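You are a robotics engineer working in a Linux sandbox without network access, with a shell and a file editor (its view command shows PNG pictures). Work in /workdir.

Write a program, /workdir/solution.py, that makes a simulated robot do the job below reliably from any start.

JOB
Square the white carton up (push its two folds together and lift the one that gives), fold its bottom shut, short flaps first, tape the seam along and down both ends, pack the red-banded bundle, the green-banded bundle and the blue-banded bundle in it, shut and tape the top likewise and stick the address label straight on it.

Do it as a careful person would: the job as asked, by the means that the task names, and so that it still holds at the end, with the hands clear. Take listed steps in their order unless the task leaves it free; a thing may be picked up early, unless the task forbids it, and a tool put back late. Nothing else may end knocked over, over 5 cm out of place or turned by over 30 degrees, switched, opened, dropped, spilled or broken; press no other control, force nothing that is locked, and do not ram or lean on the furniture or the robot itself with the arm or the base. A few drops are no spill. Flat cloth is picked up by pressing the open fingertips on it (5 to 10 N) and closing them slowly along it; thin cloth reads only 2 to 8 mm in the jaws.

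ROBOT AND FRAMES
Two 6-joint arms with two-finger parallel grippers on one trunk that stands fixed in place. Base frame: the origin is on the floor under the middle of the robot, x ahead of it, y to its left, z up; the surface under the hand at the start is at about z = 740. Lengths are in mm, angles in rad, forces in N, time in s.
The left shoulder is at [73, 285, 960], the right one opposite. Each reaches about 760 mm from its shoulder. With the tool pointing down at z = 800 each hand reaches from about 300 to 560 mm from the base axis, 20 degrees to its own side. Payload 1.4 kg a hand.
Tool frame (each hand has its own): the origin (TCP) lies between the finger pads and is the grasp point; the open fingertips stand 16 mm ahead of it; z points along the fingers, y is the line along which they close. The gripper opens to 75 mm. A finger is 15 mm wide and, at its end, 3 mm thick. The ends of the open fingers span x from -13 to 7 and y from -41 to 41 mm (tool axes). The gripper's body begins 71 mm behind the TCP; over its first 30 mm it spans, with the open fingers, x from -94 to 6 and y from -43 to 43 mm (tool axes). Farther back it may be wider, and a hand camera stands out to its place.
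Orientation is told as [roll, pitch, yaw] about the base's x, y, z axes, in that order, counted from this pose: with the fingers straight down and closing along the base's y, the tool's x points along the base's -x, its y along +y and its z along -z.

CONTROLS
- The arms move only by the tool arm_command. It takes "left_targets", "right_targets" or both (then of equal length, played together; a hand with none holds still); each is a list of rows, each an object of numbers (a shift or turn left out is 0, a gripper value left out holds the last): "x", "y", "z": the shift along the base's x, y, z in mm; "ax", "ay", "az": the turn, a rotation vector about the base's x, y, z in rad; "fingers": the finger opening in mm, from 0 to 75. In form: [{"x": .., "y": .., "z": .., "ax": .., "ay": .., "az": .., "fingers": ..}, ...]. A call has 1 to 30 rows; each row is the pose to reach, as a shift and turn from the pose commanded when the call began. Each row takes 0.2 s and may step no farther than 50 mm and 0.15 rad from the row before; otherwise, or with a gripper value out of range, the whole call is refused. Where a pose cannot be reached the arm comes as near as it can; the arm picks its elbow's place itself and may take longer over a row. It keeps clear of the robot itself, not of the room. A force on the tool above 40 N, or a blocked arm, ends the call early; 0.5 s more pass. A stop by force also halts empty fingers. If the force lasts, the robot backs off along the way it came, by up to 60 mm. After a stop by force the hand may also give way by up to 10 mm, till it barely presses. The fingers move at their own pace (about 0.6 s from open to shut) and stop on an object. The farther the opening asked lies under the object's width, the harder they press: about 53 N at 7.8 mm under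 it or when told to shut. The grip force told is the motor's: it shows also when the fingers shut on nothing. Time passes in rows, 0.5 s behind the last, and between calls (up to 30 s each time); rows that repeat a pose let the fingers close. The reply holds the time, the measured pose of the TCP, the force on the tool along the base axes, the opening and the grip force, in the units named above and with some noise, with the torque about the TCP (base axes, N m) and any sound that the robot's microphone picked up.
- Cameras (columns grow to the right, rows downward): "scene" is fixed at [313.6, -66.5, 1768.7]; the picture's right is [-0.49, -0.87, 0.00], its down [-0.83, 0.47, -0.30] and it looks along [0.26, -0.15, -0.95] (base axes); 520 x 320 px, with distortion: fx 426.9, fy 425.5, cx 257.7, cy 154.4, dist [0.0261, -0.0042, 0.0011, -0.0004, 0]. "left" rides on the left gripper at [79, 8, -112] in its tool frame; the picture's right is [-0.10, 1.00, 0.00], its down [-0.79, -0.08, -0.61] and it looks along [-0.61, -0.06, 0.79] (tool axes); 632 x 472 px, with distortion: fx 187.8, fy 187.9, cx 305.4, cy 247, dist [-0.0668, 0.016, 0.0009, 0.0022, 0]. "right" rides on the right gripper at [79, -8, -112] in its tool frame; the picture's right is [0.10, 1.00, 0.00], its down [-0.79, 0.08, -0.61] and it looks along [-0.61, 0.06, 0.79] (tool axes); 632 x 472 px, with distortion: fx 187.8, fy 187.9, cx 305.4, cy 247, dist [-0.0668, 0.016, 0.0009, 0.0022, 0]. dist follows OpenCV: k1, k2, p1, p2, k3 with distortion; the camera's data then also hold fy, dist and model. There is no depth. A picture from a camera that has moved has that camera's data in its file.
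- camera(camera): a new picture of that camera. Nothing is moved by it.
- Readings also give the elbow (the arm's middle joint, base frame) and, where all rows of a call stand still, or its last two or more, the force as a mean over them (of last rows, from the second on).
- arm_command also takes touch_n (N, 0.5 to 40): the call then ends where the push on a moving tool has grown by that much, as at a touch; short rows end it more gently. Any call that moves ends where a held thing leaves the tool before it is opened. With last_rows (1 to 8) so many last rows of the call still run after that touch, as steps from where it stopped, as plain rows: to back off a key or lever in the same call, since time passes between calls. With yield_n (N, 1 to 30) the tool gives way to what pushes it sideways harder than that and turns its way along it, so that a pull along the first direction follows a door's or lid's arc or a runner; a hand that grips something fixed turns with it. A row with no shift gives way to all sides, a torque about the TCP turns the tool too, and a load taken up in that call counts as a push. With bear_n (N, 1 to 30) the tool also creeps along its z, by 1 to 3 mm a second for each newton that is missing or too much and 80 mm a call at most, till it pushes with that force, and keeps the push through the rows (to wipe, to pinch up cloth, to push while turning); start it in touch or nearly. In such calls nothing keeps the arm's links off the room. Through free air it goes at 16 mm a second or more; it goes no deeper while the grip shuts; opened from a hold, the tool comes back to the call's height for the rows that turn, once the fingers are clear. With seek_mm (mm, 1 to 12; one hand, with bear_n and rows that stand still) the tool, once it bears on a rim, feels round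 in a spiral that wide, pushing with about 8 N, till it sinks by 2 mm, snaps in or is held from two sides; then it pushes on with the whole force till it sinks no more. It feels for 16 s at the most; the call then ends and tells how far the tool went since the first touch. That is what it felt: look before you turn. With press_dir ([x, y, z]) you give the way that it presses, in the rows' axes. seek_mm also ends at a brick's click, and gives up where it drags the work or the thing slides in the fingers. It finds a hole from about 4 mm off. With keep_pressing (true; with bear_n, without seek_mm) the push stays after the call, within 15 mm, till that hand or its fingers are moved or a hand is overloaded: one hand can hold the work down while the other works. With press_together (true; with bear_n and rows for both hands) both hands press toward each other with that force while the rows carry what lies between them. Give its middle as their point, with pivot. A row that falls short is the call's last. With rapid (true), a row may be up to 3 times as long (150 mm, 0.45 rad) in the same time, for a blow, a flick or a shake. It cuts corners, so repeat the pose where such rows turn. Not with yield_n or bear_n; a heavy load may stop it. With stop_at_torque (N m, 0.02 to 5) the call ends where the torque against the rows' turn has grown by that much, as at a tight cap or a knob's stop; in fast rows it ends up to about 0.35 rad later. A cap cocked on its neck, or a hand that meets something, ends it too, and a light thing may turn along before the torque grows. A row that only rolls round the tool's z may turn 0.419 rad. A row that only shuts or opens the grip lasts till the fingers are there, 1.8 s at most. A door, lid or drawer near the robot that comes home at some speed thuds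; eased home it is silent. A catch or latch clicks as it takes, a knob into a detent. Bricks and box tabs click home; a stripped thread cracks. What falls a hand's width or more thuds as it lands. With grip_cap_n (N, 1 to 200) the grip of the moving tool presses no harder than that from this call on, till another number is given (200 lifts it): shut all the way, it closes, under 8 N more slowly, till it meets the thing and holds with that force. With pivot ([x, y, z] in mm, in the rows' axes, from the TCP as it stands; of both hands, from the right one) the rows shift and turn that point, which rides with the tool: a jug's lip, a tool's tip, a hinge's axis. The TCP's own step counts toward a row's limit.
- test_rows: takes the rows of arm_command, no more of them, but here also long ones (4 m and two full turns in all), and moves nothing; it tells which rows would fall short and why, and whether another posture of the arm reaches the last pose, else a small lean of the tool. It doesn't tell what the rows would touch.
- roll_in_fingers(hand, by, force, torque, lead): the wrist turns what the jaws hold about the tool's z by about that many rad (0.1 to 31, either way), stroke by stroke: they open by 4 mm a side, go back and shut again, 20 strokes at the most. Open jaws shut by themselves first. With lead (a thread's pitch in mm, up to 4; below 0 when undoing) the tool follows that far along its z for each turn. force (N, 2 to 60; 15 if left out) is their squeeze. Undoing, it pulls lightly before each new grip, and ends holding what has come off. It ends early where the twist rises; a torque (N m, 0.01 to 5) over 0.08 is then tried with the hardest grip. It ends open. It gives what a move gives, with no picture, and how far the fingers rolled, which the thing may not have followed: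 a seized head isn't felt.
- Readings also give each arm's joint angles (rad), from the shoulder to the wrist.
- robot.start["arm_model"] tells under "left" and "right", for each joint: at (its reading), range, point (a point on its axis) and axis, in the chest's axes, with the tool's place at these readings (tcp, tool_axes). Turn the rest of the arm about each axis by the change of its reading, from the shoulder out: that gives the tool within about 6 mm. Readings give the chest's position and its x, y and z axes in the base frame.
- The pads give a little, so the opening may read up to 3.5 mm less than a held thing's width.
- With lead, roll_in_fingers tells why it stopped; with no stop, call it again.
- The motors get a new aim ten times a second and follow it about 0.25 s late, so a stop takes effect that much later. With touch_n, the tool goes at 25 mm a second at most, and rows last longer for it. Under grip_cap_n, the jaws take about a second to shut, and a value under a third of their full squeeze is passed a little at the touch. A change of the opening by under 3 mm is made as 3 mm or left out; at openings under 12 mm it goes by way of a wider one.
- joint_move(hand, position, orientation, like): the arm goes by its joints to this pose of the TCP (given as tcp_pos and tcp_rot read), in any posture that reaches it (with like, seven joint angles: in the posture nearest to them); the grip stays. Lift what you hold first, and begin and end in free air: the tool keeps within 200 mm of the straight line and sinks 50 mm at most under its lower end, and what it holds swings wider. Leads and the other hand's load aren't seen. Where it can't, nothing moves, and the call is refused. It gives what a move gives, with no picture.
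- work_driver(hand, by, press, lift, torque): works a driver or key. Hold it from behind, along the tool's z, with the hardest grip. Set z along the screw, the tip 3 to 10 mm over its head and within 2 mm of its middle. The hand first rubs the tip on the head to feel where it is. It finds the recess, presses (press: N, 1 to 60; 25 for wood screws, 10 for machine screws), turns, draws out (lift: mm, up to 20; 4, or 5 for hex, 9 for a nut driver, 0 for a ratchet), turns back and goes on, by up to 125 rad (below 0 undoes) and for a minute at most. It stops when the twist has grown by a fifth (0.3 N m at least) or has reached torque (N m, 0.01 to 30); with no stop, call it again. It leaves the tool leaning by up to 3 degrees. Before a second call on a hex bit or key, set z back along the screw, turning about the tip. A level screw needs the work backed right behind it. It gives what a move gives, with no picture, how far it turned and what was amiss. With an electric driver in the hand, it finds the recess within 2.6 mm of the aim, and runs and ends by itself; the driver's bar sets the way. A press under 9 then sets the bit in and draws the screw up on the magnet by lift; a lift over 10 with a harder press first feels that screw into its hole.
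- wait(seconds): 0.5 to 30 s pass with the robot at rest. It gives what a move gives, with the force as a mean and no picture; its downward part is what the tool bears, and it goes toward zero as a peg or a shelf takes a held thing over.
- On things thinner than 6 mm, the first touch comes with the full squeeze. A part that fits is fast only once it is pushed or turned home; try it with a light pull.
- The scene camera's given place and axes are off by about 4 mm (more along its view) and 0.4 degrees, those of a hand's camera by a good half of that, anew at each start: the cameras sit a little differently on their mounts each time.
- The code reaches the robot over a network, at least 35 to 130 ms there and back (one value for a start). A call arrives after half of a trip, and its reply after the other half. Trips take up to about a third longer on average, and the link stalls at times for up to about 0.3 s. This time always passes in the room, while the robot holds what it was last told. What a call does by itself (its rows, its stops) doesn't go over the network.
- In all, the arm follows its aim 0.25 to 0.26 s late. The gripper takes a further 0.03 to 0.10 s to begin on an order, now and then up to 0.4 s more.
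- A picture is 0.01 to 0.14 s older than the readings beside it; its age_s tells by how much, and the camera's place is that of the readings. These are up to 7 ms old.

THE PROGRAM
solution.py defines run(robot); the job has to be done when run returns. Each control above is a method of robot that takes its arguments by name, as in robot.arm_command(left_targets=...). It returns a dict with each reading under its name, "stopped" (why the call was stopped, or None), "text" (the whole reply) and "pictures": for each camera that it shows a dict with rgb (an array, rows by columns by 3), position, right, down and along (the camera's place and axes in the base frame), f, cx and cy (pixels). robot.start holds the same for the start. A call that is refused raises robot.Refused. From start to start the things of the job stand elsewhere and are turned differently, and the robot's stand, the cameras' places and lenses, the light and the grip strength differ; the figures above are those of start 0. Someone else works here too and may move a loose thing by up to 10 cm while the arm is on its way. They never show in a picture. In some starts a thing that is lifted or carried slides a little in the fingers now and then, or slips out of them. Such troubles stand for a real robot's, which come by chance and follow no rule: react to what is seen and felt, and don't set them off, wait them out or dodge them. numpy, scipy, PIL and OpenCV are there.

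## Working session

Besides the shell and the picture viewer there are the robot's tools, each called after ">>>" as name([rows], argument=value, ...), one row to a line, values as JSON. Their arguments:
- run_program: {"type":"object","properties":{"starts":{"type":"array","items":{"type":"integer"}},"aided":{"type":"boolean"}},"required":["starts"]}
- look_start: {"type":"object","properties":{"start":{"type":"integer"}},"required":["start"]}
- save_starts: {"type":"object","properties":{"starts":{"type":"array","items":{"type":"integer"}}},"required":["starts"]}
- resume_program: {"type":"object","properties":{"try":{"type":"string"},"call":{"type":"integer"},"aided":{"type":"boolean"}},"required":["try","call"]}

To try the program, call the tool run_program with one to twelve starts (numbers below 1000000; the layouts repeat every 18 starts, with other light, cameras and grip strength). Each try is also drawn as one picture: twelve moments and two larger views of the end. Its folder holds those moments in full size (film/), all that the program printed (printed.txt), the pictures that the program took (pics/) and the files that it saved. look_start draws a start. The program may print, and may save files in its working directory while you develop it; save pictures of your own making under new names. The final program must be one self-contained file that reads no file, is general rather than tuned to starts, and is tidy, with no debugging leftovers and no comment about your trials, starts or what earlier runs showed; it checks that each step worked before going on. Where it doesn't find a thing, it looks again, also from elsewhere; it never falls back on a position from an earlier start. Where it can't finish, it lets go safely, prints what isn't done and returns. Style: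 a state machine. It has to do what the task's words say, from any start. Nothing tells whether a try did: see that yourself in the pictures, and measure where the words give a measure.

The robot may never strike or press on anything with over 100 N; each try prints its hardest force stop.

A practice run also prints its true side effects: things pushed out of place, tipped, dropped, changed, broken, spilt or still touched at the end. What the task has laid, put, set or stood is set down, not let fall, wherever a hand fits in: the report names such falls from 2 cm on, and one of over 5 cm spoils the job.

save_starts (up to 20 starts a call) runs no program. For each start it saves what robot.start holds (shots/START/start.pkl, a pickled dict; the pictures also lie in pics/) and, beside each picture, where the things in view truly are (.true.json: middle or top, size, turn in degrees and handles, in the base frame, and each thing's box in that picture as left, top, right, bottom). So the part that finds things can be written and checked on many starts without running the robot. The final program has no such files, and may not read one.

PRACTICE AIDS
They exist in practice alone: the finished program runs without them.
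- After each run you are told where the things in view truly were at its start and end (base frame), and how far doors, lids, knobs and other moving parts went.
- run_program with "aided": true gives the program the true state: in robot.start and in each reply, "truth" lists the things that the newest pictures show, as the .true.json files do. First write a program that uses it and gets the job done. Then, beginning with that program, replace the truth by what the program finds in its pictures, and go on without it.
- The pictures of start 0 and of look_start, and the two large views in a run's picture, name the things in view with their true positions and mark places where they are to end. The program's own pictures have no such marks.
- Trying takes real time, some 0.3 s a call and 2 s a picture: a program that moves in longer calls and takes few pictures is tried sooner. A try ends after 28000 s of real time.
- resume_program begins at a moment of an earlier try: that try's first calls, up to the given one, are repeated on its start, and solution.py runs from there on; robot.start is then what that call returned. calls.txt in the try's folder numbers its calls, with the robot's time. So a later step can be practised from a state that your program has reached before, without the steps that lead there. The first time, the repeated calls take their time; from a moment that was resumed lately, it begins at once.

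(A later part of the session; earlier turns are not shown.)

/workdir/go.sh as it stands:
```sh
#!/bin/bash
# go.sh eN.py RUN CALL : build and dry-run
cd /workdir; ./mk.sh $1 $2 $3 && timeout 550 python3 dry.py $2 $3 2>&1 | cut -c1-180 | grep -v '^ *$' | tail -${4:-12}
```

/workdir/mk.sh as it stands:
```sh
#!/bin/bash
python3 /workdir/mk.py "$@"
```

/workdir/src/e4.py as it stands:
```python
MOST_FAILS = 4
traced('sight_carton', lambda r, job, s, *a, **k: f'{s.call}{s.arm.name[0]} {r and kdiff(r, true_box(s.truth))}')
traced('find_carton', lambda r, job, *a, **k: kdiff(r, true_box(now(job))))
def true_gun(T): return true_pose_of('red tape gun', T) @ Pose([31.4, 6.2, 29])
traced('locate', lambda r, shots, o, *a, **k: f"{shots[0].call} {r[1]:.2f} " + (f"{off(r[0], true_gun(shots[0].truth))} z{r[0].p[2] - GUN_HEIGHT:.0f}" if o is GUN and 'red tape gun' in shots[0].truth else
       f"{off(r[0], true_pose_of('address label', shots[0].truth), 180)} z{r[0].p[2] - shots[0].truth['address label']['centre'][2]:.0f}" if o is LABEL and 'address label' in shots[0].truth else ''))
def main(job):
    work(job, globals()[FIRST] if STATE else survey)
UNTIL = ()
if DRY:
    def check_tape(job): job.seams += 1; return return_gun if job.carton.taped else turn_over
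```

```bash
cd /workdir && cat src/a_core.py src/b_body.py
```

```text
import math
from collections import Counter
from contextlib import suppress
from functools import lru_cache

import cv2
import numpy as np
from scipy.ndimage import map_coordinates, uniform_filter
from scipy.spatial.transform import Rotation

X, Y, Z = np.eye(3)
TABLE = 740.0
DEG = math.pi / 180


class Failed(Exception):
    """A step could not be done."""


# ---------------------------------------------------------------- geometry

def norm(v):
    return np.linalg.norm(v, axis=-1)


def unit(v):
    v = np.asarray(v, float)
    return v / norm(v)[..., None]


def turn(v):
    """Rotation matrix of a rotation vector (or of an array of them)."""
    return Rotation.from_rotvec(np.asarray(v, float)).as_matrix()


def turn_of(R):
    return Rotation.from_matrix(R).as_rotvec()


def about(axis, angle):
    """Rotation matrices about one unit axis."""
    K = np.array([[0, -axis[2], axis[1]], [axis[2], 0, -axis[0]], [-axis[1], axis[0], 0]], float)
    angle = np.asarray(angle, float)[..., None, None]
    return np.eye(3) + np.sin(angle) * K + (1 - np.cos(angle)) * (K @ K)


def wrap(angle):
    return (angle + math.pi) % (2 * math.pi) - math.pi


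def axes(z, x=None, y=None):
    """Rotation matrix with this z axis and, as nearly as can be, this x or y axis."""
    z = unit(z)
    if x is None:
        x = np.cross(y, z)
    x = unit(x - z * np.dot(x, z))
    return np.column_stack([x, np.cross(z, x), z])


class Pose:
    """A rigid placement; p and R may carry leading array dimensions."""

    def __init__(self, p=(0, 0, 0), R=np.eye(3)):
        self.p, self.R = np.array(p, float), np.array(R, float)
        if self.p.shape != self.R.shape[:-1]:
            self.p = self.p + np.zeros(self.R.shape[:-1])
            self.R = self.R + np.zeros(self.p.shape + (3,))

    def __matmul__(self, other):
        return Pose(self.p + (self.R @ other.p[..., None])[..., 0], self.R @ other.R)

    def __add__(self, shift):
        return Pose(self.p + shift, self.R)

    def __getitem__(self, index):
        return Pose(self.p[index], self.R[index])

    def inverse(self):
        back = np.swapaxes(self.R, -1, -2)
        return Pose(-(back @ self.p[..., None])[..., 0], back)

    def at(self, points):
        """Points of this frame in the outer frame."""
        points = np.asarray(points, float)
        if points.ndim == 1:
            return self.R @ points + self.p
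        return points @ np.swapaxes(self.R, -1, -2) + self.p[..., None, :]

    def local(self, points):
        return (np.asarray(points, float) - self.p) @ self.R

    def nudged(self, change):
        """Shifted by change[:3] and turned by change[3:] (degrees), both in its own axes."""
        return self @ Pose(change[:3], turn(np.asarray(change[3:6]) * DEG))

    def toward(self, other, part):
        return Pose(self.p + part * (other.p - self.p), turn(part * turn_of(other.R @ self.R.T)) @ self.R)

    def gap(self, other):
        return norm(other.p - self.p), norm(turn_of(other.R @ self.R.T))


def stack(poses):
    return Pose([pose.p for pose in poses], [pose.R for pose in poses])


def join(*arrays):
    return Pose(np.concatenate([poses.p for poses in arrays]), np.concatenate([poses.R for poses in arrays]))


def placed(spot, R, point):
    """The pose in orientation R (or an array of them) that puts a point of its own on a spot."""
    return Pose(spot - R @ np.asarray(point, float), R)


def grid(*values):
    """Every combination of the values, one to a row."""
    return np.stack(np.meshgrid(*values, indexing='ij'), -1).reshape(-1, len(values)).astype(float)


def span(reach, step):
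    """Values about a step apart, from -reach to reach."""
    return np.linspace(-reach, reach, 2 * round(reach / step) + 1)


def slid(pose, change):
    """A pose shifted along the base's x and y and turned about the upright (degrees); or an array of such."""
    change = np.asarray(change, float)
    return Pose(pose.p + change[..., :3] * [1, 1, 0], about(Z, change[..., 2] * DEG) @ pose.R)


def flat_pose(x, y, yaw, z=TABLE):
    return Pose([x, y, z], about(Z, yaw))


def yaw_of(pose):
    return math.atan2(pose.R[1, 0], pose.R[0, 0])


class Block:
    """An oriented box that the arms keep clear of."""

    def __init__(self, pose, size):
        self.pose, self.half = pose, np.asarray(size, float) / 2

    def distance(self, points):
        d = np.abs(self.pose.local(points)) - self.half
        return norm(np.maximum(d, 0)) + np.minimum(d.max(-1), 0)

    def hides(self, eye, points):
        """Which of the points lie behind the block, seen from the eye."""
        origin, way = self.pose.local(eye), (points - eye) @ self.pose.R + 1e-9
        a, b = (-self.half - origin) / way, (self.half - origin) / way
        enter, leave = np.minimum(a, b).max(-1), np.maximum(a, b).min(-1)
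        return (enter < leave) & (leave > 0) & (enter < 1 - 5 / norm(way))


def block(pose, low, high):
    low, high = np.array(low, float), np.array(high, float)
    return Block(pose @ Pose((low + high) / 2), high - low)


def solve(residual, x, prior, scale, rounds=5):
    """Robust least squares; prior holds each unknown's spread about zero. Gives them and their doubt."""
    x, prior = np.array(x, float), np.asarray(prior, float)
    for k in range(rounds):
        r = residual(x)
        if k % 3 == 0:
            J = np.array([(residual(x + 0.01 * e) - r) / 0.01 for e in np.eye(len(x))]).T
        width = scale * max(1.0, 2.0 ** (rounds - 3 - k))
        weight = 1 / (width ** 2 + r ** 2)
        H = J.T @ (J * weight[:, None]) + np.diag(prior ** -2.0)
        x -= np.linalg.solve(H, J.T @ (weight * r) + x / prior ** 2)
    return x, np.sqrt(np.diag(np.linalg.inv(H)))


# ---------------------------------------------------------------- arm model

LOW = np.array([-2.583, -1.536, 0.035, -1.536, 0.035, -2.059])
HIGH = np.array([3.019, 2.059, 3.054, 1.536, 3.107, 2.059])
STIFFNESS = np.array([80, 80, 80, 10, 10, 10.0])               # N m per rad, of the joint servos
FLEX = np.array([0.08, 0.08, 0.03, 0.35, 0.35, 0.35]) * DEG    # rad per N m, unseen by the encoders
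PLAY = np.array([0, 0, 0, 0.13, 0.13, 0]) * DEG
UPPER_ARM, FOREARM, ELBOW_BEND = 264.0, math.hypot(245, 60), math.atan2(60, 245)
WRIST_TO_TOOL = np.array([44.0, 0, 166.3])
LINK_RADII = (42, 42, 52, 48, 44, 40, 40, 42, 42, 33, 34)       # balls in the upper arm, the forearm and the wrist
LINKS = len(LINK_RADII)
TIP = np.array([0, 0, 16.0])
READ_UPRIGHT = np.diag([-1.0, 1.0, -1.0])
TILTS = turn(sorted((tilt for tilt in grid(*[span(18, 3) * DEG] * 3) if norm(tilt) < 20 * DEG), key=norm))


def hand_balls(opening):
    """The gripper and its camera as balls (x, y, z, radius) in the tool frame."""
    balls = []
    for side in (1, -1):
        for z, xs, r in ((14, (-6, 4), 2), (5, (-13, -4, 4), 3), (-7, (-22, -9, 3), 4.5), (-21, (-32, -15, 1), 7),
                         (-37, (-46, -24, -2), 10), (-58, (-80, -55, -30, -5), 14)):
            balls += [(x, side * (opening / 2 + r), z, r) for x in xs]
        balls += [(x, side * 26, -86, 19) for x in (-77, -44, -11)]
    balls += [(x, 0, -86, 19) for x in (-77, -11)] + [(-44, 0, z, 35) for z in (-120, -155, -190)]
    balls += [(10, 0, -125, 14), (40, 0, -125, 14), (82, -9, -120, 24), (82, 9, -120, 24)]
    return np.array(balls, float)


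class Arm:
    """One arm: its kinematics, what was last read from it, and how far these readings are off."""

    def __init__(self, name):
        self.name, self.side = name, 1 if name == 'left' else -1
        self.base = np.array([60.0, 300.0 * self.side, 960.0])
        self.tool_axes = np.array([[1.0, 0, 0], [0, 0, -self.side], [0, self.side, 0]])
        self.errors = np.zeros(15)      # joint zeros (deg), base shift (mm), camera mount (mm, deg)
        self.fingers = 75.0
        self.hold()
        self.trim = np.zeros(6)
        self.q = self.angles = self.read = self.sent = self.aim = self.force = self.opening = self.mount = None

    def hold(self, grip=None, balls=(), weight=0.0):
        """Notes what the hand holds: the tool's pose in its frame, balls that fill it, and its weight."""
        self.load, self.held = np.reshape(balls, (-1, 4)).astype(float), 0.0 if grip is None else self.opening
        self.grasp, self.weight = grip, (0.0, TIP)
        if grip is not None:
            self.load[:, :3] = grip.local(self.load[:, :3])
            self.weight = (weight, grip.local(0 * X))

    def chain(self, q):
        """Tool pose, joint places and joint axes for joint angles (or an array of them)."""
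        q = np.asarray(q, float)
        R0 = about(Z, -self.side * q[..., 0])
        R1, R2, R3 = (R0 @ about(Y, q[..., 1:k].sum(-1)) for k in (2, 3, 4))
        R4 = R3 @ about(-self.side * X, q[..., 4])
        R = R4 @ about(Y, q[..., 5]) @ self.tool_axes
        shoulder = self.base + 20 * R0[..., 0]
        elbow = shoulder + UPPER_ARM * R1[..., 2]
        wrist = elbow + R2 @ np.array([-60.0, 0, 245])
        cross = wrist + 74 * R3[..., 2]
        places = np.stack([shoulder - 20 * R0[..., 0], shoulder, elbow, wrist, cross, cross], -2)
        ways = np.stack([-self.side * R0[..., 2], R0[..., 1], R0[..., 1], R0[..., 1],
                         -self.side * R3[..., 0], R4[..., 1]], -2)
        return Pose(cross + R @ WRIST_TO_TOOL, R), places, ways

    def tool(self, q):
        return self.chain(q)[0]

    @staticmethod
    def outreach(q):
        """How far the wrist's crossing lies in front of the arm's first axis; 0 for an elbow near straight."""
        upper, fore = q[..., 1], q[..., 1] + q[..., 2] - ELBOW_BEND
        out = 20 + UPPER_ARM * np.sin(upper) + FOREARM * np.sin(fore) + 74 * np.sin(q[..., 1:4].sum(-1))
        return out * (fore - upper > 0.2)

    def joints(self, pose):
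        """Joint angles for a tool pose (or an array of them), and their least room to a limit."""
        d = pose.p - pose.R @ WRIST_TO_TOOL - self.base
        heading = np.arctan2(d[..., 1], d[..., 0])
        R = about(Z, -heading) @ pose.R
        q4 = np.arccos(np.clip(-self.side * R[..., 1, 2], -1, 1))
        pitch = np.arctan2(R[..., 0, 2], R[..., 2, 2])
        roll = about(-self.side * X, -q4) @ about(Y, -pitch) @ R @ self.tool_axes.T
        out = np.hypot(d[..., 0], d[..., 1]) - 20 - 74 * np.sin(pitch)
        up = d[..., 2] - 74 * np.cos(pitch)
        c = (out ** 2 + up ** 2 - UPPER_ARM ** 2 - FOREARM ** 2) / (2 * UPPER_ARM * FOREARM)
        bend = np.arccos(np.clip(c, -1, 1))
        q1 = np.arctan2(out, up) - np.arctan2(FOREARM * np.sin(bend), UPPER_ARM + FOREARM * np.cos(bend))
        q2 = bend + ELBOW_BEND
        q = np.stack([-self.side * heading, q1, q2, wrap(pitch - q1 - q2), q4,
                      np.arctan2(roll[..., 0, 2], roll[..., 0, 0])], -1)
        room = np.minimum(np.minimum(q - LOW, HIGH - q).min(-1), 0.7 * (bend - 0.29) - 3 * np.maximum(c - 1, 0))
        return q, room

    def torques(self, q, force, point):
        """Joint torques (N m) that a force at a point of the tool gives."""
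        tool, places, ways = self.chain(q)
        levers = tool.at(point)[..., None, :] - places
        return (ways * np.cross(levers, np.asarray(force)[..., None, :])).sum(-1) / 1000

    def reckoned(self, q, torque):
        """The force on the tool that the robot reckons from these joint torques."""
        tool, places, ways = self.chain(q)
        return np.linalg.lstsq(np.hstack([np.cross(ways, tool.p - places) / 1000, ways]), torque, rcond=None)[0][:3]

    def give(self, q, torque):
        """How far the command has to lie off the tool for these torques."""
        return norm(self.tool(q + torque / STIFFNESS).p - self.tool(q).p)

    def sag(self, q, outside=0.0):
        """How far the links bend beyond the encoders, under their weight and outside torques."""
        tool, places, ways = self.chain(q)
        masses = ((1.24, (places[1] + places[2]) / 2), (0.85, (places[2] + places[3]) / 2),
                  (0.46, 0.3 * places[3] + 0.7 * places[4]), (0.35, tool.at([-44, 0, -160])),
                  (0.6, tool.at([-35, 0, -90])))
        torque = np.zeros(6) + outside
        for k, (mass, centre) in enumerate(masses):
            torque[:k + 2] += (ways * np.cross(centre - places, -9.81e-3 * mass * Z)).sum(-1)[:k + 2]
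        return FLEX * torque + PLAY * np.tanh(torque / 0.05)

    def order(self, q, torque=0.0):
        """The joint command that holds the arm at q, carries its load and exerts these torques."""
        torque = torque + self.torques(q, self.weight[0] * Z, self.weight[1])
        return q - self.sag(q, -torque) + torque / STIFFNESS + self.trim

    def row(self, pose, fingers):
        """A row of arm_command that leads to a pose."""
        values = np.r_[pose.p - self.sent.p, turn_of(pose.R @ self.sent.R.T)]
        row = dict(zip(('x', 'y', 'z', 'ax', 'ay', 'az'), map(float, values)))
        if fingers is not None:
            row['fingers'] = self.fingers = float(fingers)
        return row

    def bent(self):
        """The joints as read, with the bending that the present load gives."""
        strain = self.q - self.joints(self.sent)[0]
        strain -= np.clip(strain, -0.7 * DEG, 0.7 * DEG)
        return self.q + self.sag(self.q, strain * STIFFNESS)

    def true_pose(self, bent=None, errors=None):
        bent = self.bent() if bent is None else bent
        errors = self.errors if errors is None else errors
        return self.tool(bent + errors[:6] * DEG) + errors[6:9]

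    def reach(self, pose):
        """The readings at which the tool truly stands at this pose, and their room to the limits."""
        q, room = self.joints(pose + -self.errors[6:9])
        q = q - self.errors[:6] * DEG
        return q, np.minimum(room, np.minimum(q - LOW, HIGH - q).min(-1))

    def attainable(self, pose, point=TIP):
        """A pose, tilted about a point of the tool as little as it takes to be within reach."""
        if self.reach(pose)[1] > -0.015:
            return pose
        poses = placed(pose.at(point), TILTS @ pose.R, point)
        fit = self.reach(poses)[1] > 0
        if not fit.any():
            raise Failed(f'the {self.name} arm cannot reach {np.round(pose.p)}')
        return poses[fit.argmax()]

    def balls(self, q, opening=None, load=None, as_read=False):
        """Centres and radii of balls that fill the arm and its load, for readings q."""
        errors = self.errors * (not as_read)
        tool, places, ways = self.chain(np.asarray(q) + errors[:6] * DEG)
        hand = np.vstack([hand_balls(self.fingers if opening is None else opening),
                          self.load if load is None else load])
        links = [places[..., a, :] * (1 - t) + places[..., a + 1, :] * t
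                 for a, t in ((1, 0.45), (1, 0.7), (1, 1), (2, 0.25), (2, 0.5), (2, 0.75), (3, 0.6))]
        links += [places[..., a, :] + self.side * far * ways[..., a, :] for a, far in ((3, 22), (3, -22), (4, 48), (4, 70))]
        centres = np.concatenate([np.stack(links, -2), tool.at(hand[:, :3])], -2) + errors[6:9]
< truncated lines 348-405 >
...m('left'), Arm('right')
        self.arms = (self.left, self.right)
        self.things = {}
        self.random = np.random.default_rng(1)
        self.note(robot.start)
        for arm in self.arms:
            arm.fingers, arm.sent = min(arm.opening, 75.0), arm.read
            arm.aim = Step(arm.true_pose())

    def other(self, arm):
        return self.right if arm is self.left else self.left

    def note(self, reply):
        for arm in self.arms:
            if arm.name + '_tcp_pos' in reply:
                R = Rotation.from_euler('xyz', reply[arm.name + '_tcp_rot']).as_matrix() @ READ_UPRIGHT
                arm.read = Pose(reply[arm.name + '_tcp_pos'], R)
                arm.q = arm.joints(arm.read)[0]
                arm.force = np.array(reply[arm.name + '_contact_force'], float)
                arm.opening, arm.angles = reply[arm.name + '_opening'], reply[arm.name + '_joint angles']
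        return reply

    def rebase(self, arm):
        """Commands an arm to stay where it is, so that its command is known again after a stop."""
        arm.sent, arm.trim = arm.read, np.zeros(6)
        arm.aim = Step(arm.true_pose())
        pose = arm.tool(np.clip(arm.order(arm.reach(arm.aim.pose)[0]), LOW + 0.01, HIGH - 0.01))
        with suppress(self.robot.Refused):
            angles = Rotation.from_matrix(pose.R @ READ_UPRIGHT).as_euler('xyz')
            reply = self.note(self.robot.joint_move(hand=arm.name, position=pose.p.tolist(), orientation=angles.tolist(),
                                                    like=list(arm.angles)))
            arm.sent = arm.read if reply['stopped'] else pose

    def command(self, arm, step):
        """The joint command that brings about a step."""
        q = arm.reach(step.pose)[0]
        torque = np.zeros(6) if step.push is None else arm.torques(q, step.push, step.point)
        behind = 0 if arm.aim.push is None else np.clip(-lag(arm) @ unit(arm.aim.push + 1e-9), 0, 15)
        return arm.order(q, torque / max(arm.give(q, torque) / (MOST_GIVE - behind), 1))

    def play(self, paths, **options):
        """Sends rows of (joint command, opening), 30 to a call. Gives the reason of a stop, or None."""
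        rows = {arm: [(arm.sent, None)] for arm in paths}
        for k in range(max(map(len, paths.values()))):
            aims = {arm: path[min(k, len(path) - 1)] for arm, path in paths.items()}
            legs = {arm: (rows[arm][-1][0], arm.tool(np.clip(q, LOW, HIGH))) for arm, (q, _) in aims.items()}
            count = max(1, math.ceil(max(np.max(np.divide(a.gap(b), (49, 0.147))) for a, b in legs.values())))
            for arm, (a, b) in legs.items():
                rows[arm] += [(a.toward(b, (n + 1) / count), aims[arm][1]) for n in range(count)]
        for first in range(1, len(rows[arm]), 30):
            targets = {arm.name + '_targets': [arm.row(*aim) for aim in own[first:first + 30]] for arm, own in rows.items()}
            reply = self.note(self.robot.arm_command(**targets, **options))
            for arm, own in rows.items():
                arm.sent = own[first:first + 30][-1][0]
            stopped = reply['stopped'] or next((key for key in reply if 'out of reach' in key), None)
            emptied = [arm for arm in paths if arm.opening < 0.7 * arm.held]
            for arm in emptied:
                arm.hold()
            for arm in self.arms if reply['stopped'] else paths if stopped else ():
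                self.rebase(arm)
            if emptied:
                raise Failed(f'something has slipped from the {emptied[0].name} hand')
            if stopped:
                return stopped
        return None

    def follow(self, steps, speed=120.0, **options):
        """Takes one or both tools along straight lines through their steps, in time with each other."""
        steps = {arm: [Step(arm.attainable(step.pose, step.point), step.push, step.fingers, step.point) for step in own]
                 for arm, own in steps.items()}
        paths = {arm: [] for arm in steps}
        before = {arm: (arm.aim.pose, arm.joints(arm.sent)[0]) for arm in steps}
        for k in range(max(map(len, steps.values()))):
            legs, count = {}, 1
            for arm, own in steps.items():
                step = own[min(k, len(own) - 1)]
                (start, q0), q1 = before[arm], self.command(arm, step)
                legs[arm] = (start, step, q0 - arm.reach(start)[0], q1 - arm.reach(step.pose)[0])
                for mm, rad in (start.gap(step.pose), arm.tool(q0).gap(arm.tool(q1))):
                    count = max(count, math.ceil(max(mm, 200 * rad) / min(0.2 * speed, 40)),
                                math.ceil(rad / 0.12))
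                strain = norm(arm.tool(q1).p - step.pose.p) - norm(arm.tool(q0).p - start.p)
                count = max(count, math.ceil(strain / 6))
                before[arm] = (step.pose, q1)
            for arm, (start, step, extra0, extra1) in legs.items():
                for part in np.arange(1, count + 1) / count:
                    q = arm.reach(start.toward(step.pose, part))[0]
                    paths[arm].append((q + extra0 + part * (extra1 - extra0), step.fingers))
        for arm, own in steps.items():
            arm.aim = own[-1]
        stopped = self.play(paths, **options)
        if stopped and 'touch_n' not in options:
            raise Failed('a move was cut short: ' + stopped)
        return stopped

    def move(self, arm, pose, fingers=None, push=None, point=TIP, speed=120.0, **options):
        return self.follow({arm: [Step(pose, push, fingers, point)]}, speed, **options)

    def shift(self, arm, by, **options):
        return self.move(arm, arm.aim.pose + by, **options)

    def grip(self, arm, fingers, **options):
        """Opens or shuts the fingers where they are, and gives the opening reached."""
        if fingers > 0:
            arm.hold()
        self.play({arm: [(arm.joints(arm.sent)[0], fingers)] * 2}, **options)
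        return arm.opening

    def settle(self, arm, within=0.8, tries=3):
        """Works off what joint friction leaves between the aim and the tool, in free air."""
        for _ in range(tries):
            now = arm.true_pose()
            change = arm.reach(arm.aim.pose)[0] - arm.reach(now)[0]
            part = min(1.0, (28 - norm(arm.force)) / (norm(arm.reckoned(arm.q, STIFFNESS * change)) + 1))
            if norm(now.at(TIP) - arm.aim.pose.at(TIP)) < within or part < 0.1:
                break
            arm.trim = np.clip(arm.trim + part * change, -0.04, 0.04)
            self.follow({arm: [arm.aim]})

    # ------------------------------------------------------------ finding a way

    @staticmethod
    def body_room(arm, q, opening=None, load=None):
        """The least distance of the arm at readings q from the trunk and from its own upper links."""
        centres, radii = arm.balls(q, opening, load, as_read=True)
        least = (SHELF.distance(centres[..., 3:, :]) - radii[3:] + 7 * (radii[3:] < 8)).min(-1)
        for part in (MAST, *FEET):
            least = np.minimum(least, (part.distance(centres[..., 6:, :]) - radii[6:]).min(-1) - 4)
        own = norm(centres[..., LINKS:, None, :] - centres[..., None, :5, :]) - radii[LINKS:, None] - (70, 70, 52, 28, 24)
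        shoulder = norm(centres[..., LINKS:, :] - arm.base) - radii[LINKS:] - 75
        return np.minimum(least, np.minimum(own.min((-1, -2)), shoulder.min(-1)))

    def clearance(self, arm, q, opening=None, load=None, ignore=(), other_q=None, touching=False):
        """The least distance of the arm at readings q from the table, the things and the robot."""
        centres, radii = arm.balls(q, opening, load)
        if touching:
            radii[LINKS:LINKS + len(NEAR_TIP)] -= NEAR_TIP
        least = np.minimum((centres[..., 2] - radii).min(-1) - TABLE, self.body_room(arm, q, opening, load))
        for name, thing in self.things.items():
            if not name.startswith(tuple(ignore)):
                least = np.minimum(least, (thing.distance(centres) - radii).min(-1))
        if 'arm' not in ignore:
            other = self.other(arm)
            places = [other.q, other.joints(other.sent)[0]] if other_q is None else other_q
            least = np.minimum(least, apart((centres, radii), other.balls(places)))
        return least

    def rate(self, arm, poses, push=None, point=TIP, **options):
        """Scores an array of poses by their room to the joint limits and to things; below 0 is unfit."""
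        q, room = arm.reach(poses)
        score = np.minimum(room / 0.15, 1)
        fit = room > 0
        if fit.any():
            parts = np.array_split(q[fit], fit.sum() // 300 + 1)
            free = np.concatenate([self.clearance(arm, part, **options) for part in parts])
            if push is not None:
                sent = q[fit] + arm.torques(q[fit], np.broadcast_to(push, poses.p.shape)[fit], point) / STIFFNESS
                free = np.minimum(free, self.body_room(arm, sent, options.get('opening')))
            score[fit] = np.minimum(score[fit], free / 20)
        return score

    @staticmethod
    def sequence(scores, turns=TURNS, stiff=0.5):
        """The numbers of the orientations, one for each array of scores, that score best and differ least."""
        fit = [np.flatnonzero(score > max(score.max() - 0.6, -0.5)) for score in scores]
        if not all(map(len, fit)):
            raise Failed('no posture fits')
        cost, came = (1 - scores[0][fit[0]]) ** 2, []
        for score, before, now in zip(scores[1:], fit, fit[1:]):
            apart = (3 - turns[now].reshape(-1, 9) @ turns[before].reshape(-1, 9).T)    # about the angle squared
            total = cost + stiff * apart * (1 + 4 * apart)
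            came.append(total.argmin(1))
            cost = total.min(1) + (1 - score[now]) ** 2
        path = [int(cost.argmin())]
        for back in came[::-1]:
            path.append(back[path[-1]])
        chosen = [among[k] for among, k in zip(fit, path[::-1])]
        return chosen, min(score[k] for score, k in zip(scores, chosen))

    def way(self, arm, goal, margin, ignore, barred):
        """Corners of a free path in joint space from the arm's aim to the goal, shunning barred postures."""
        start = arm.reach(arm.aim.pose)[0]
        ends = np.array([start, goal])
        at_ends = np.minimum(self.clearance(arm, ends, ignore=ignore) - 1, margin)
        lever = np.array([550, 550, 420, 260, 190, 120])
        least_out = min(arm.outreach(ends).min() - 20, 110)

        def free(a, b):
            q = np.linspace(a, b, int(np.abs(b - a) @ lever / 14) + 2)
            away = norm((q[:, None] - ends) * lever)
            need = np.minimum(margin, (at_ends + 0.12 * away).min(-1))
            if any((norm((q - one) * lever) < np.minimum(away.min(-1), 110)).any() for one in barred):
                return False
            return (arm.outreach(q) >= least_out).all() and all(
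                (self.clearance(arm, q[k::4], ignore=ignore) >= need[k::4]).all() for k in range(min(4, len(q))))

        if free(start, goal):
            return [start, goal]
        trees = [[(start, None)], [(goal, None)]]
        for tree, end in zip(trees, ends):
            tool = arm.tool(end)
            for retreat in (Z, -tool.R[:, 2], unit(Z - tool.R[:, 2] + 1e-6)):
                parent = 0
                for q, room in zip(*arm.joints(stack([tool + far * retreat for far in (40, 80, 130)]))):
                    if room < 0 or not free(tree[parent][0], q):
                        break
                    tree.append((q, parent))
                    parent = len(tree) - 1
        for k in range(1500):
            spread = 0.25 + k / 500
            target = np.clip(start + self.random.random() * (goal - start) + self.random.normal(0, spread, 6),
                             LOW + 0.05, HIGH - 0.05)
            target[0] = np.clip(target[0], ends[:, 0].min() - 0.5, ends[:, 0].max() + 0.5)
            joined = []
            for tree in (trees if k % 2 else trees[::-1]):
                near = int(norm((np.array([node[0] for node in tree]) - target) * lever).argmin())
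                if not joined:
                    target = tree[near][0] + (target - tree[near][0]) * min(
                        1.0, self.random.uniform(40, 200) / norm((target - tree[near][0]) * lever))
                if not free(tree[near][0], target):
                    break
                tree.append((target, near))
                joined.append(tree)
            if len(joined) == 2:
                halves = []
                for tree in trees:
                    index, half = len(tree) - 1, []
                    while index is not None:
                        half.append(tree[index][0])
                        index = tree[index][1]
                    halves.append(half)
                path = halves[0][::-1] + halves[1][1:]
                for _ in range(40):
                    i, j = sorted(self.random.integers(0, len(path) - 1, 2))
                    a, b = (path[n] + self.random.random() * (path[n + 1] - path[n]) for n in (i, j))
                    if i < j and free(a, b):
                        path[i + 1:j + 1] = [a, b]
                return path
        raise Failed(f'no free way for the {arm.name} arm')

    def travel(self, arm, pose, fingers=None, margin=18.0, ignore=(), pace=1.0):
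        """Goes to a pose through free air, around whatever is known to be in the way."""
        pose, barred = arm.attainable(pose), []
        goal = arm.reach(pose)[0]
        for _ in range(3):
            corners = self.way(arm, goal, margin + 12 * len(barred), ignore, barred)
            dense = np.vstack([np.linspace(a, b, int(np.abs(b - a).max() / 0.004) + 2)
                               for a, b in zip(corners, corners[1:])])
            if not self.run_along(arm, dense, fingers, pace):
                arm.aim = Step(pose)
                return
            barred.append(arm.q)
            reached = int(norm(dense - arm.q).argmin())
            self.run_along(arm, dense[max(reached - 45, 0):reached + 1][::-1], None, pace)
        raise Failed(f'the {arm.name} arm is stopped on its way')

    def run_along(self, arm, dense, fingers, pace):
        """Plays a densely given path in joint space, easing in and out."""
        tools = arm.tool(np.vstack([dense[:1], dense]))
        angles = norm(turn_of(tools.R[1:] @ np.swapaxes(tools.R[:-1], -1, -2)))
        rows = np.cumsum(np.maximum(norm(np.diff(tools.p, axis=0)) / ROW_MM, angles / ROW_RAD)) / pace
        marks = np.linspace(0, rows[-1], math.ceil(rows[-1]) + 1)
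        marks = np.r_[marks[min(1, len(marks) - 1)] / 2, marks[1:-1], max(rows[-1] - 0.2, 0), rows[-1]]
        arm.trim, arm.aim = np.zeros(6), Step(arm.true_pose(dense[-1]))
        path = [dense[min(np.searchsorted(rows, mark), len(dense) - 1)] for mark in np.sort(marks)]
        return self.play({arm: [(arm.order(q), fingers) for q in path]})
```

```bash
cd /workdir && (time ./go.sh e4.py 090 300 25) 2>&1 | tail -30; cat src/h_bundles.py
```

```text
state of call (300, 'fold_long')
   [657] 2 6.5 | [ 460. -197.  866.] yaw -74  th 88 L92 R90 F36 B-0 | l0,0,0 r0,0,0
   [658] 3 6.5 | [ 460. -197.  866.] yaw -74  th 88 L92 R90 F36 B-0 | l0,0,0 r0,0,0
   [659] 3 0 | [ 460. -197.  866.] yaw -74  th 88 L92 R90 F36 B-0 | l0,0,0 r0,0,0
   [660] 3 0 | [ 460. -197.  866.] yaw -74  th 88 L92 R90 F36 B-0 | l0,0,0 r0,0,0
[660] -> reach_label t=545 real=49
   sight_carton 665r (-76 -53 -75 y-10.3 s1 -1 -1 54 90)
   sight_carton 667r (-76 -53 -75 y-10.3 s1 -1 -1 54 90)
   find_carton (-76 -53 -75 y-10.3 s1 -1 -1 54 90)
[667] -> take_label t=545 real=51
   [667] 0.7891666666666668 left [ -3. -59.   0.] [0. 0. 1.] 15 | [ 460. -197.  866.] yaw -74  th 88 L92 R90 F36 B-0 | l0,0,0 r0,0,0
   locate 670 1.00 (-3 -1 -0.2) z0
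[674] -> stick_label t=545 real=51
   sight_carton 677r (-76 -53 -75 y-10.3 s1 -1 -1 54 90)
   [677] aim True [0. 0. 0.] [0. 0. 0.] | [ 460. -197.  866.] yaw -74  th 88 L92 R90 F36 B-0 | l0,0,0 r0,0,0
   [678] laid 0.6130743928267428 [ 0.03  0.1  -1.  ] | [ 460. -197.  866.] yaw -74  th 88 L92 R90 F36 B-0 | l0,0,0 r0,0,0
   [682] released | [ 460. -197.  866.] yaw -74  th 88 L92 R90 F36 B-0 | l0,0,0 r0,0,0
[683] -> press_label t=545 real=52
   sight_carton 686r (-76 -53 -75 y-10.3 s1 -1 -1 54 90)
   locate 686 1.00 (-237 -143 -39.0) z29
   [686] label 1.0 [  0. -31.   3.] -90.0 | [ 460. -197.  866.] yaw -74  th 88 L92 R90 F36 B-0 | l0,0,0 r0,0,0
   sight_carton 698r (-76 -53 -75 y-10.3 s1 -1 -1 54 90)
   locate 698 1.00 (-237 -143 -39.0) z29
   [698] label 1.0 [  0. -31.   3.] -90.0 | [ 460. -197.  866.] yaw -74  th 88 L92 R90 F36 B-0 | l0,0,0 r0,0,0
The carton is packed, taped and labelled.
end 701

real	0m54.928s
user	0m59.441s
sys	0m1.584s


# ---------------------------------------------------------------- handling the bundles

def both_ways(poses):
    return join(poses, Pose(R=about(Z, math.pi)) @ poses)


def pitched(degrees):
    return about(Y, np.asarray(degrees) * DEG) @ READ_UPRIGHT


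def bundle_grips():
    """Grips of a bundle, a row for each place and pitch, with the holds that they turn into, and their costs.

    The first of a row is square; the others are askew, and the bundle turns true as the fingers shut.
    """
    rows, slants = grid((0, -20, 20, -32, 32), span(70, 10)), grid((0, -10, 10, -20, 20), (0, -11, 11, -22, 22))
    middles, turns = Pose(rows[:, None, :1] * X + 17 * Z), pitched(rows[:, 1])[:, None]
    square = Pose((6 + np.abs(slants[:, :1]) / 2 + 0 * rows[:, None, :1]) * Z, turns.repeat(len(slants), 1))
    grips = middles @ Pose(R=about(Z, slants[:, 1] * DEG) @ about(X, slants[:, 0] * DEG)) @ square
    balls, shifts = hand_balls(74), span(8, 2)[:, None] * Y
    room = np.array([(bundle_block(Pose()).distance((grips + shift).at(balls[:, :3])) - balls[:, 3]).min(-1)
                     for shift in shifts])
    cost = (np.abs(rows) @ [1 / 200, 1 / 600] + np.maximum(np.abs(rows[:, 1]) - 45, 0) / 150)[:, None]
    cost = cost + np.abs(slants) @ [1 / 70, 1 / 90] + np.maximum(5 - room.max(0), 0) ** 2 / 25
    centred = shifts[(room - np.abs(shifts[:, 1:2, None]) / 100).argmax(0)]
    return both_ways(grips + centred), both_ways(middles @ square), np.tile(cost, (2, 1))


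BUNDLE_BALLS = grid((-40, -13, 13, 40), (-18.5, 18.5), (9, 25), [9])
FOOT = grid((-49, -16, 16, 49), (-27.5, 0, 27.5), [17])
GRIPS, HOLDS, GRIP_COSTS = bundle_grips()
PACK_GRIPS = {colour: both_ways(stack([Pose([x, 0, 30], pitched(pitch))]))      # they leave the hand room in the carton
              for colour, (x, pitch) in zip(BANDS, ((-35, -8), (32, 10), (-10, 4)))}
SHELF_PLACES = slid(Pose(SHELF_TOP * Z), grid((92, 116), (-105, -10, 85), (-15, 0, 15)))
CROSSING = np.array([(290, -215, 900), (130, -135, 940)])      # where the table comes nearest to the shelf


def grip_scores(job, arm, colour, pose, grips):
    """Scores grips of a bundle at a pose, and the way down to them."""
    options = dict(opening=70, touching=True, ignore=('arm', 'bundle ' + colour))
    return np.minimum(*(job.rate(arm, pose @ grips + height * Z, **options) for height in (0, 45)))


def find_bundle(job, colour):
    """Looks for a bundle where it was last, and then all over the table."""
    pose = job.bundles[colour]
    arm = job.nearer_arm(pose.p)
    job.rest(job.other(arm))
    found = locate_bundle([job.look_from(arm, pose.at(FOOT + 20 * Z))], colour, pose, 130)
    if not found:
        job.rest(job.left)
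        found = locate_bundle(overview(job), colour, flat_pose(450, -150, 0), (350, 500))
    if not found:
        raise Failed(f'the {colour}-banded bundle is lost')
    job.note_bundle(colour, found)


def pick_bundle(job, arm, colour, grip, hold):
    """Takes a bundle up with a grip that leaves it in this hold."""
    planned = job.bundles[colour]
    job.rest(job.other(arm))
    job.travel(arm, planned @ grip + 50 * Z, 74)
    pose = locate_bundle([job.shot(arm)], colour, planned, 120, rise=5 if planned.p[2] < TABLE + 20 else 1)
    job.note_bundle(colour, pose) if pose else find_bundle(job, colour)
    if not pose or np.max(np.divide(planned.gap(pose), (30, 0.3))) > 1 or arm.reach(pose @ grip)[1] < -0.01:
        raise Failed(f'the {colour}-banded bundle is not where it was')
    job.move(arm, pose @ grip + 38 * Z)
    job.settle(arm, 3, 2)
    job.move(arm, pose @ grip, speed=60)
    if lag(arm)[2] < 16:
        job.settle(arm, 4, 2)
    job.trace('at the bundle')
    if lag(arm)[2] > 6 or norm(lag(arm)) > 11 or not 46 < job.grip(arm, 0) < 67:
        job.grip(arm, 74)
        job.shift(arm, 50 * Z)
        raise Failed(f'the {colour}-banded bundle was not gripped')
    job.take(arm, 'bundle ' + colour, hold, BUNDLE_BALLS, 0.8)
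    job.shift(arm, 45 * Z, speed=80)


def carry_bundle(job, arm, pose, margin=18.0):
    """Takes a bundle to a pose of the tool, keeping it above the table or the shelf as far as can be."""
    here, there = (SHELF.distance(one.p * [1, 1, 0] + (SHELF_TOP - 5) * Z) < 30 for one in (arm.aim.pose, pose))
    for spot in CROSSING[::1 if there else -1] if here != there else ():
        poses = Pose(spot, TURNS[TURNS[:, 2, 2] < -0.3])
        q, score = arm.reach(poses)[0], job.rate(arm, poses)
        effort = norm(q - arm.q) + norm(q - arm.reach(pose)[0])
        if score.max() > 0.7:
            job.travel(arm, poses[np.where(score > 0.7, effort, np.inf).argmin()], margin=margin)
    job.travel(arm, pose, margin=margin)


def lay_bundle(job, arm, colour, hold, goal):
    """Lays a bundle down, and sees where it has come to lie."""
    carry_bundle(job, arm, goal @ hold + 30 * Z)
    job.settle(arm, 4, 2)
    job.move(arm, goal @ hold, speed=40)
    job.grip(arm, 72)
    job.note_bundle(colour, goal)
    job.shift(arm, 50 * Z)
    found = locate_bundle([job.shot(arm)], colour, goal, 30)
    job.note_bundle(colour, found) if found else find_bundle(job, colour)


def move_bundle(job, colour, goals, worth, good, least):
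    """Carries a bundle to the goal of most worth that is good. Tells whether a grip above the least served."""
    goals, worth = goals[worth > 0], np.tile(worth[worth > 0], 2)
    goals, options = join(goals, goals @ Pose(R=about(Z, math.pi))), []
    for arm in job.arms:
        scores = grip_scores(job, arm, colour, job.bundles[colour], GRIPS)
        scores = np.where(scores > 0.15, np.minimum(scores, 0.8) - GRIP_COSTS, -9)
        usable = np.flatnonzero(scores.max(1) > least)
        ease = arm.reach(goals[:, None] @ HOLDS[usable, 0])[1] / 0.2
        total = np.where(ease > 0.25, worth[:, None] + 0.3 * np.minimum(ease, 1) + scores.max(1)[usable], -9)
        for k in np.flatnonzero(total.max(1, initial=-9) > -9):
            options += [(total[k, n], arm, goals[k], usable[n], scores[usable[n]].argmax())
                        for n in np.argsort(-total[k])[:4] if total[k, n] > -9]
    for _, arm, goal, number, slant in sorted(options, key=lambda option: -option[0])[:400]:
        if grip_scores(job, arm, colour, goal, HOLDS[[number], slant])[0] > 0.3 and good(goal):
            pick_bundle(job, arm, colour, GRIPS[number, slant], HOLDS[number, slant])
            lay_bundle(job, arm, colour, HOLDS[number, slant], goal)
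            return True
    return False


def to_shelf(job, colour, least):
    room = np.min([np.full(len(SHELF_PLACES.p), 60.0)]
                  + [bundle_block(pose).distance(SHELF_PLACES.at(FOOT)).min(-1)
                     for other, pose in job.bundles.items() if other != colour], 0)
    ease = grip_scores(job, job.right, colour, SHELF_PLACES[:, None], PACK_GRIPS[colour]).max(1)
    worth = np.where((room > 22) & (ease > 0.3), np.minimum(ease, 0.8) + 0.6, -1)
    return move_bundle(job, colour, SHELF_PLACES, worth - norm(SHELF_PLACES.p - job.bundles[colour].p) / 1500,
                       lambda goal: True, least)


def into_reach(job, colour, least):
    """Lays a bundle where it can be taken from above."""
    pose = job.bundles[colour]
    goals = slid(pose, grid(span(240, 30), span(240, 30), np.arange(0, 180, 30)))
    room = job.table_room(goals.at(FOOT), ('bundle ' + colour,))
    goals, room = goals[room > 12], room[room > 12]
    upright = HOLDS[(HOLDS.R[:, 0, 2, 2] < -0.75) & (HOLDS.p[:, 0, 0] == 0), 0]
    ease = np.max([np.clip(arm.reach(goals[:, None] @ upright)[1] / 0.2, 0, 1).sum(1) for arm in job.arms], 0)
    worth = np.minimum(ease / 6, 1) + np.minimum(room, 40) / 100 - norm(goals.p - pose.p) / 1000 - 0.5
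    return move_bundle(job, colour, goals, worth, lambda goal: max(
        grip_scores(job, arm, colour, goal, upright).max() for arm in job.arms) > 0.5, least)


def shelve(job):
    """Makes room on the table: the bundles wait on the robot's own shelf till the carton is ready."""
    for colour in BANDS:
        if 'bundle ' + colour not in job.things:
            find_bundle(job, colour)
    lying = [colour for colour, pose in job.bundles.items() if pose.p[2] < TABLE + 20]
    if not lying:
        return place_flat
    for least in (0.4, 0.1, -1):
        if any(move(job, colour, least) for move in (to_shelf, into_reach) for colour in lying):
            return shelve
    raise Failed('no bundle can be reached')
```

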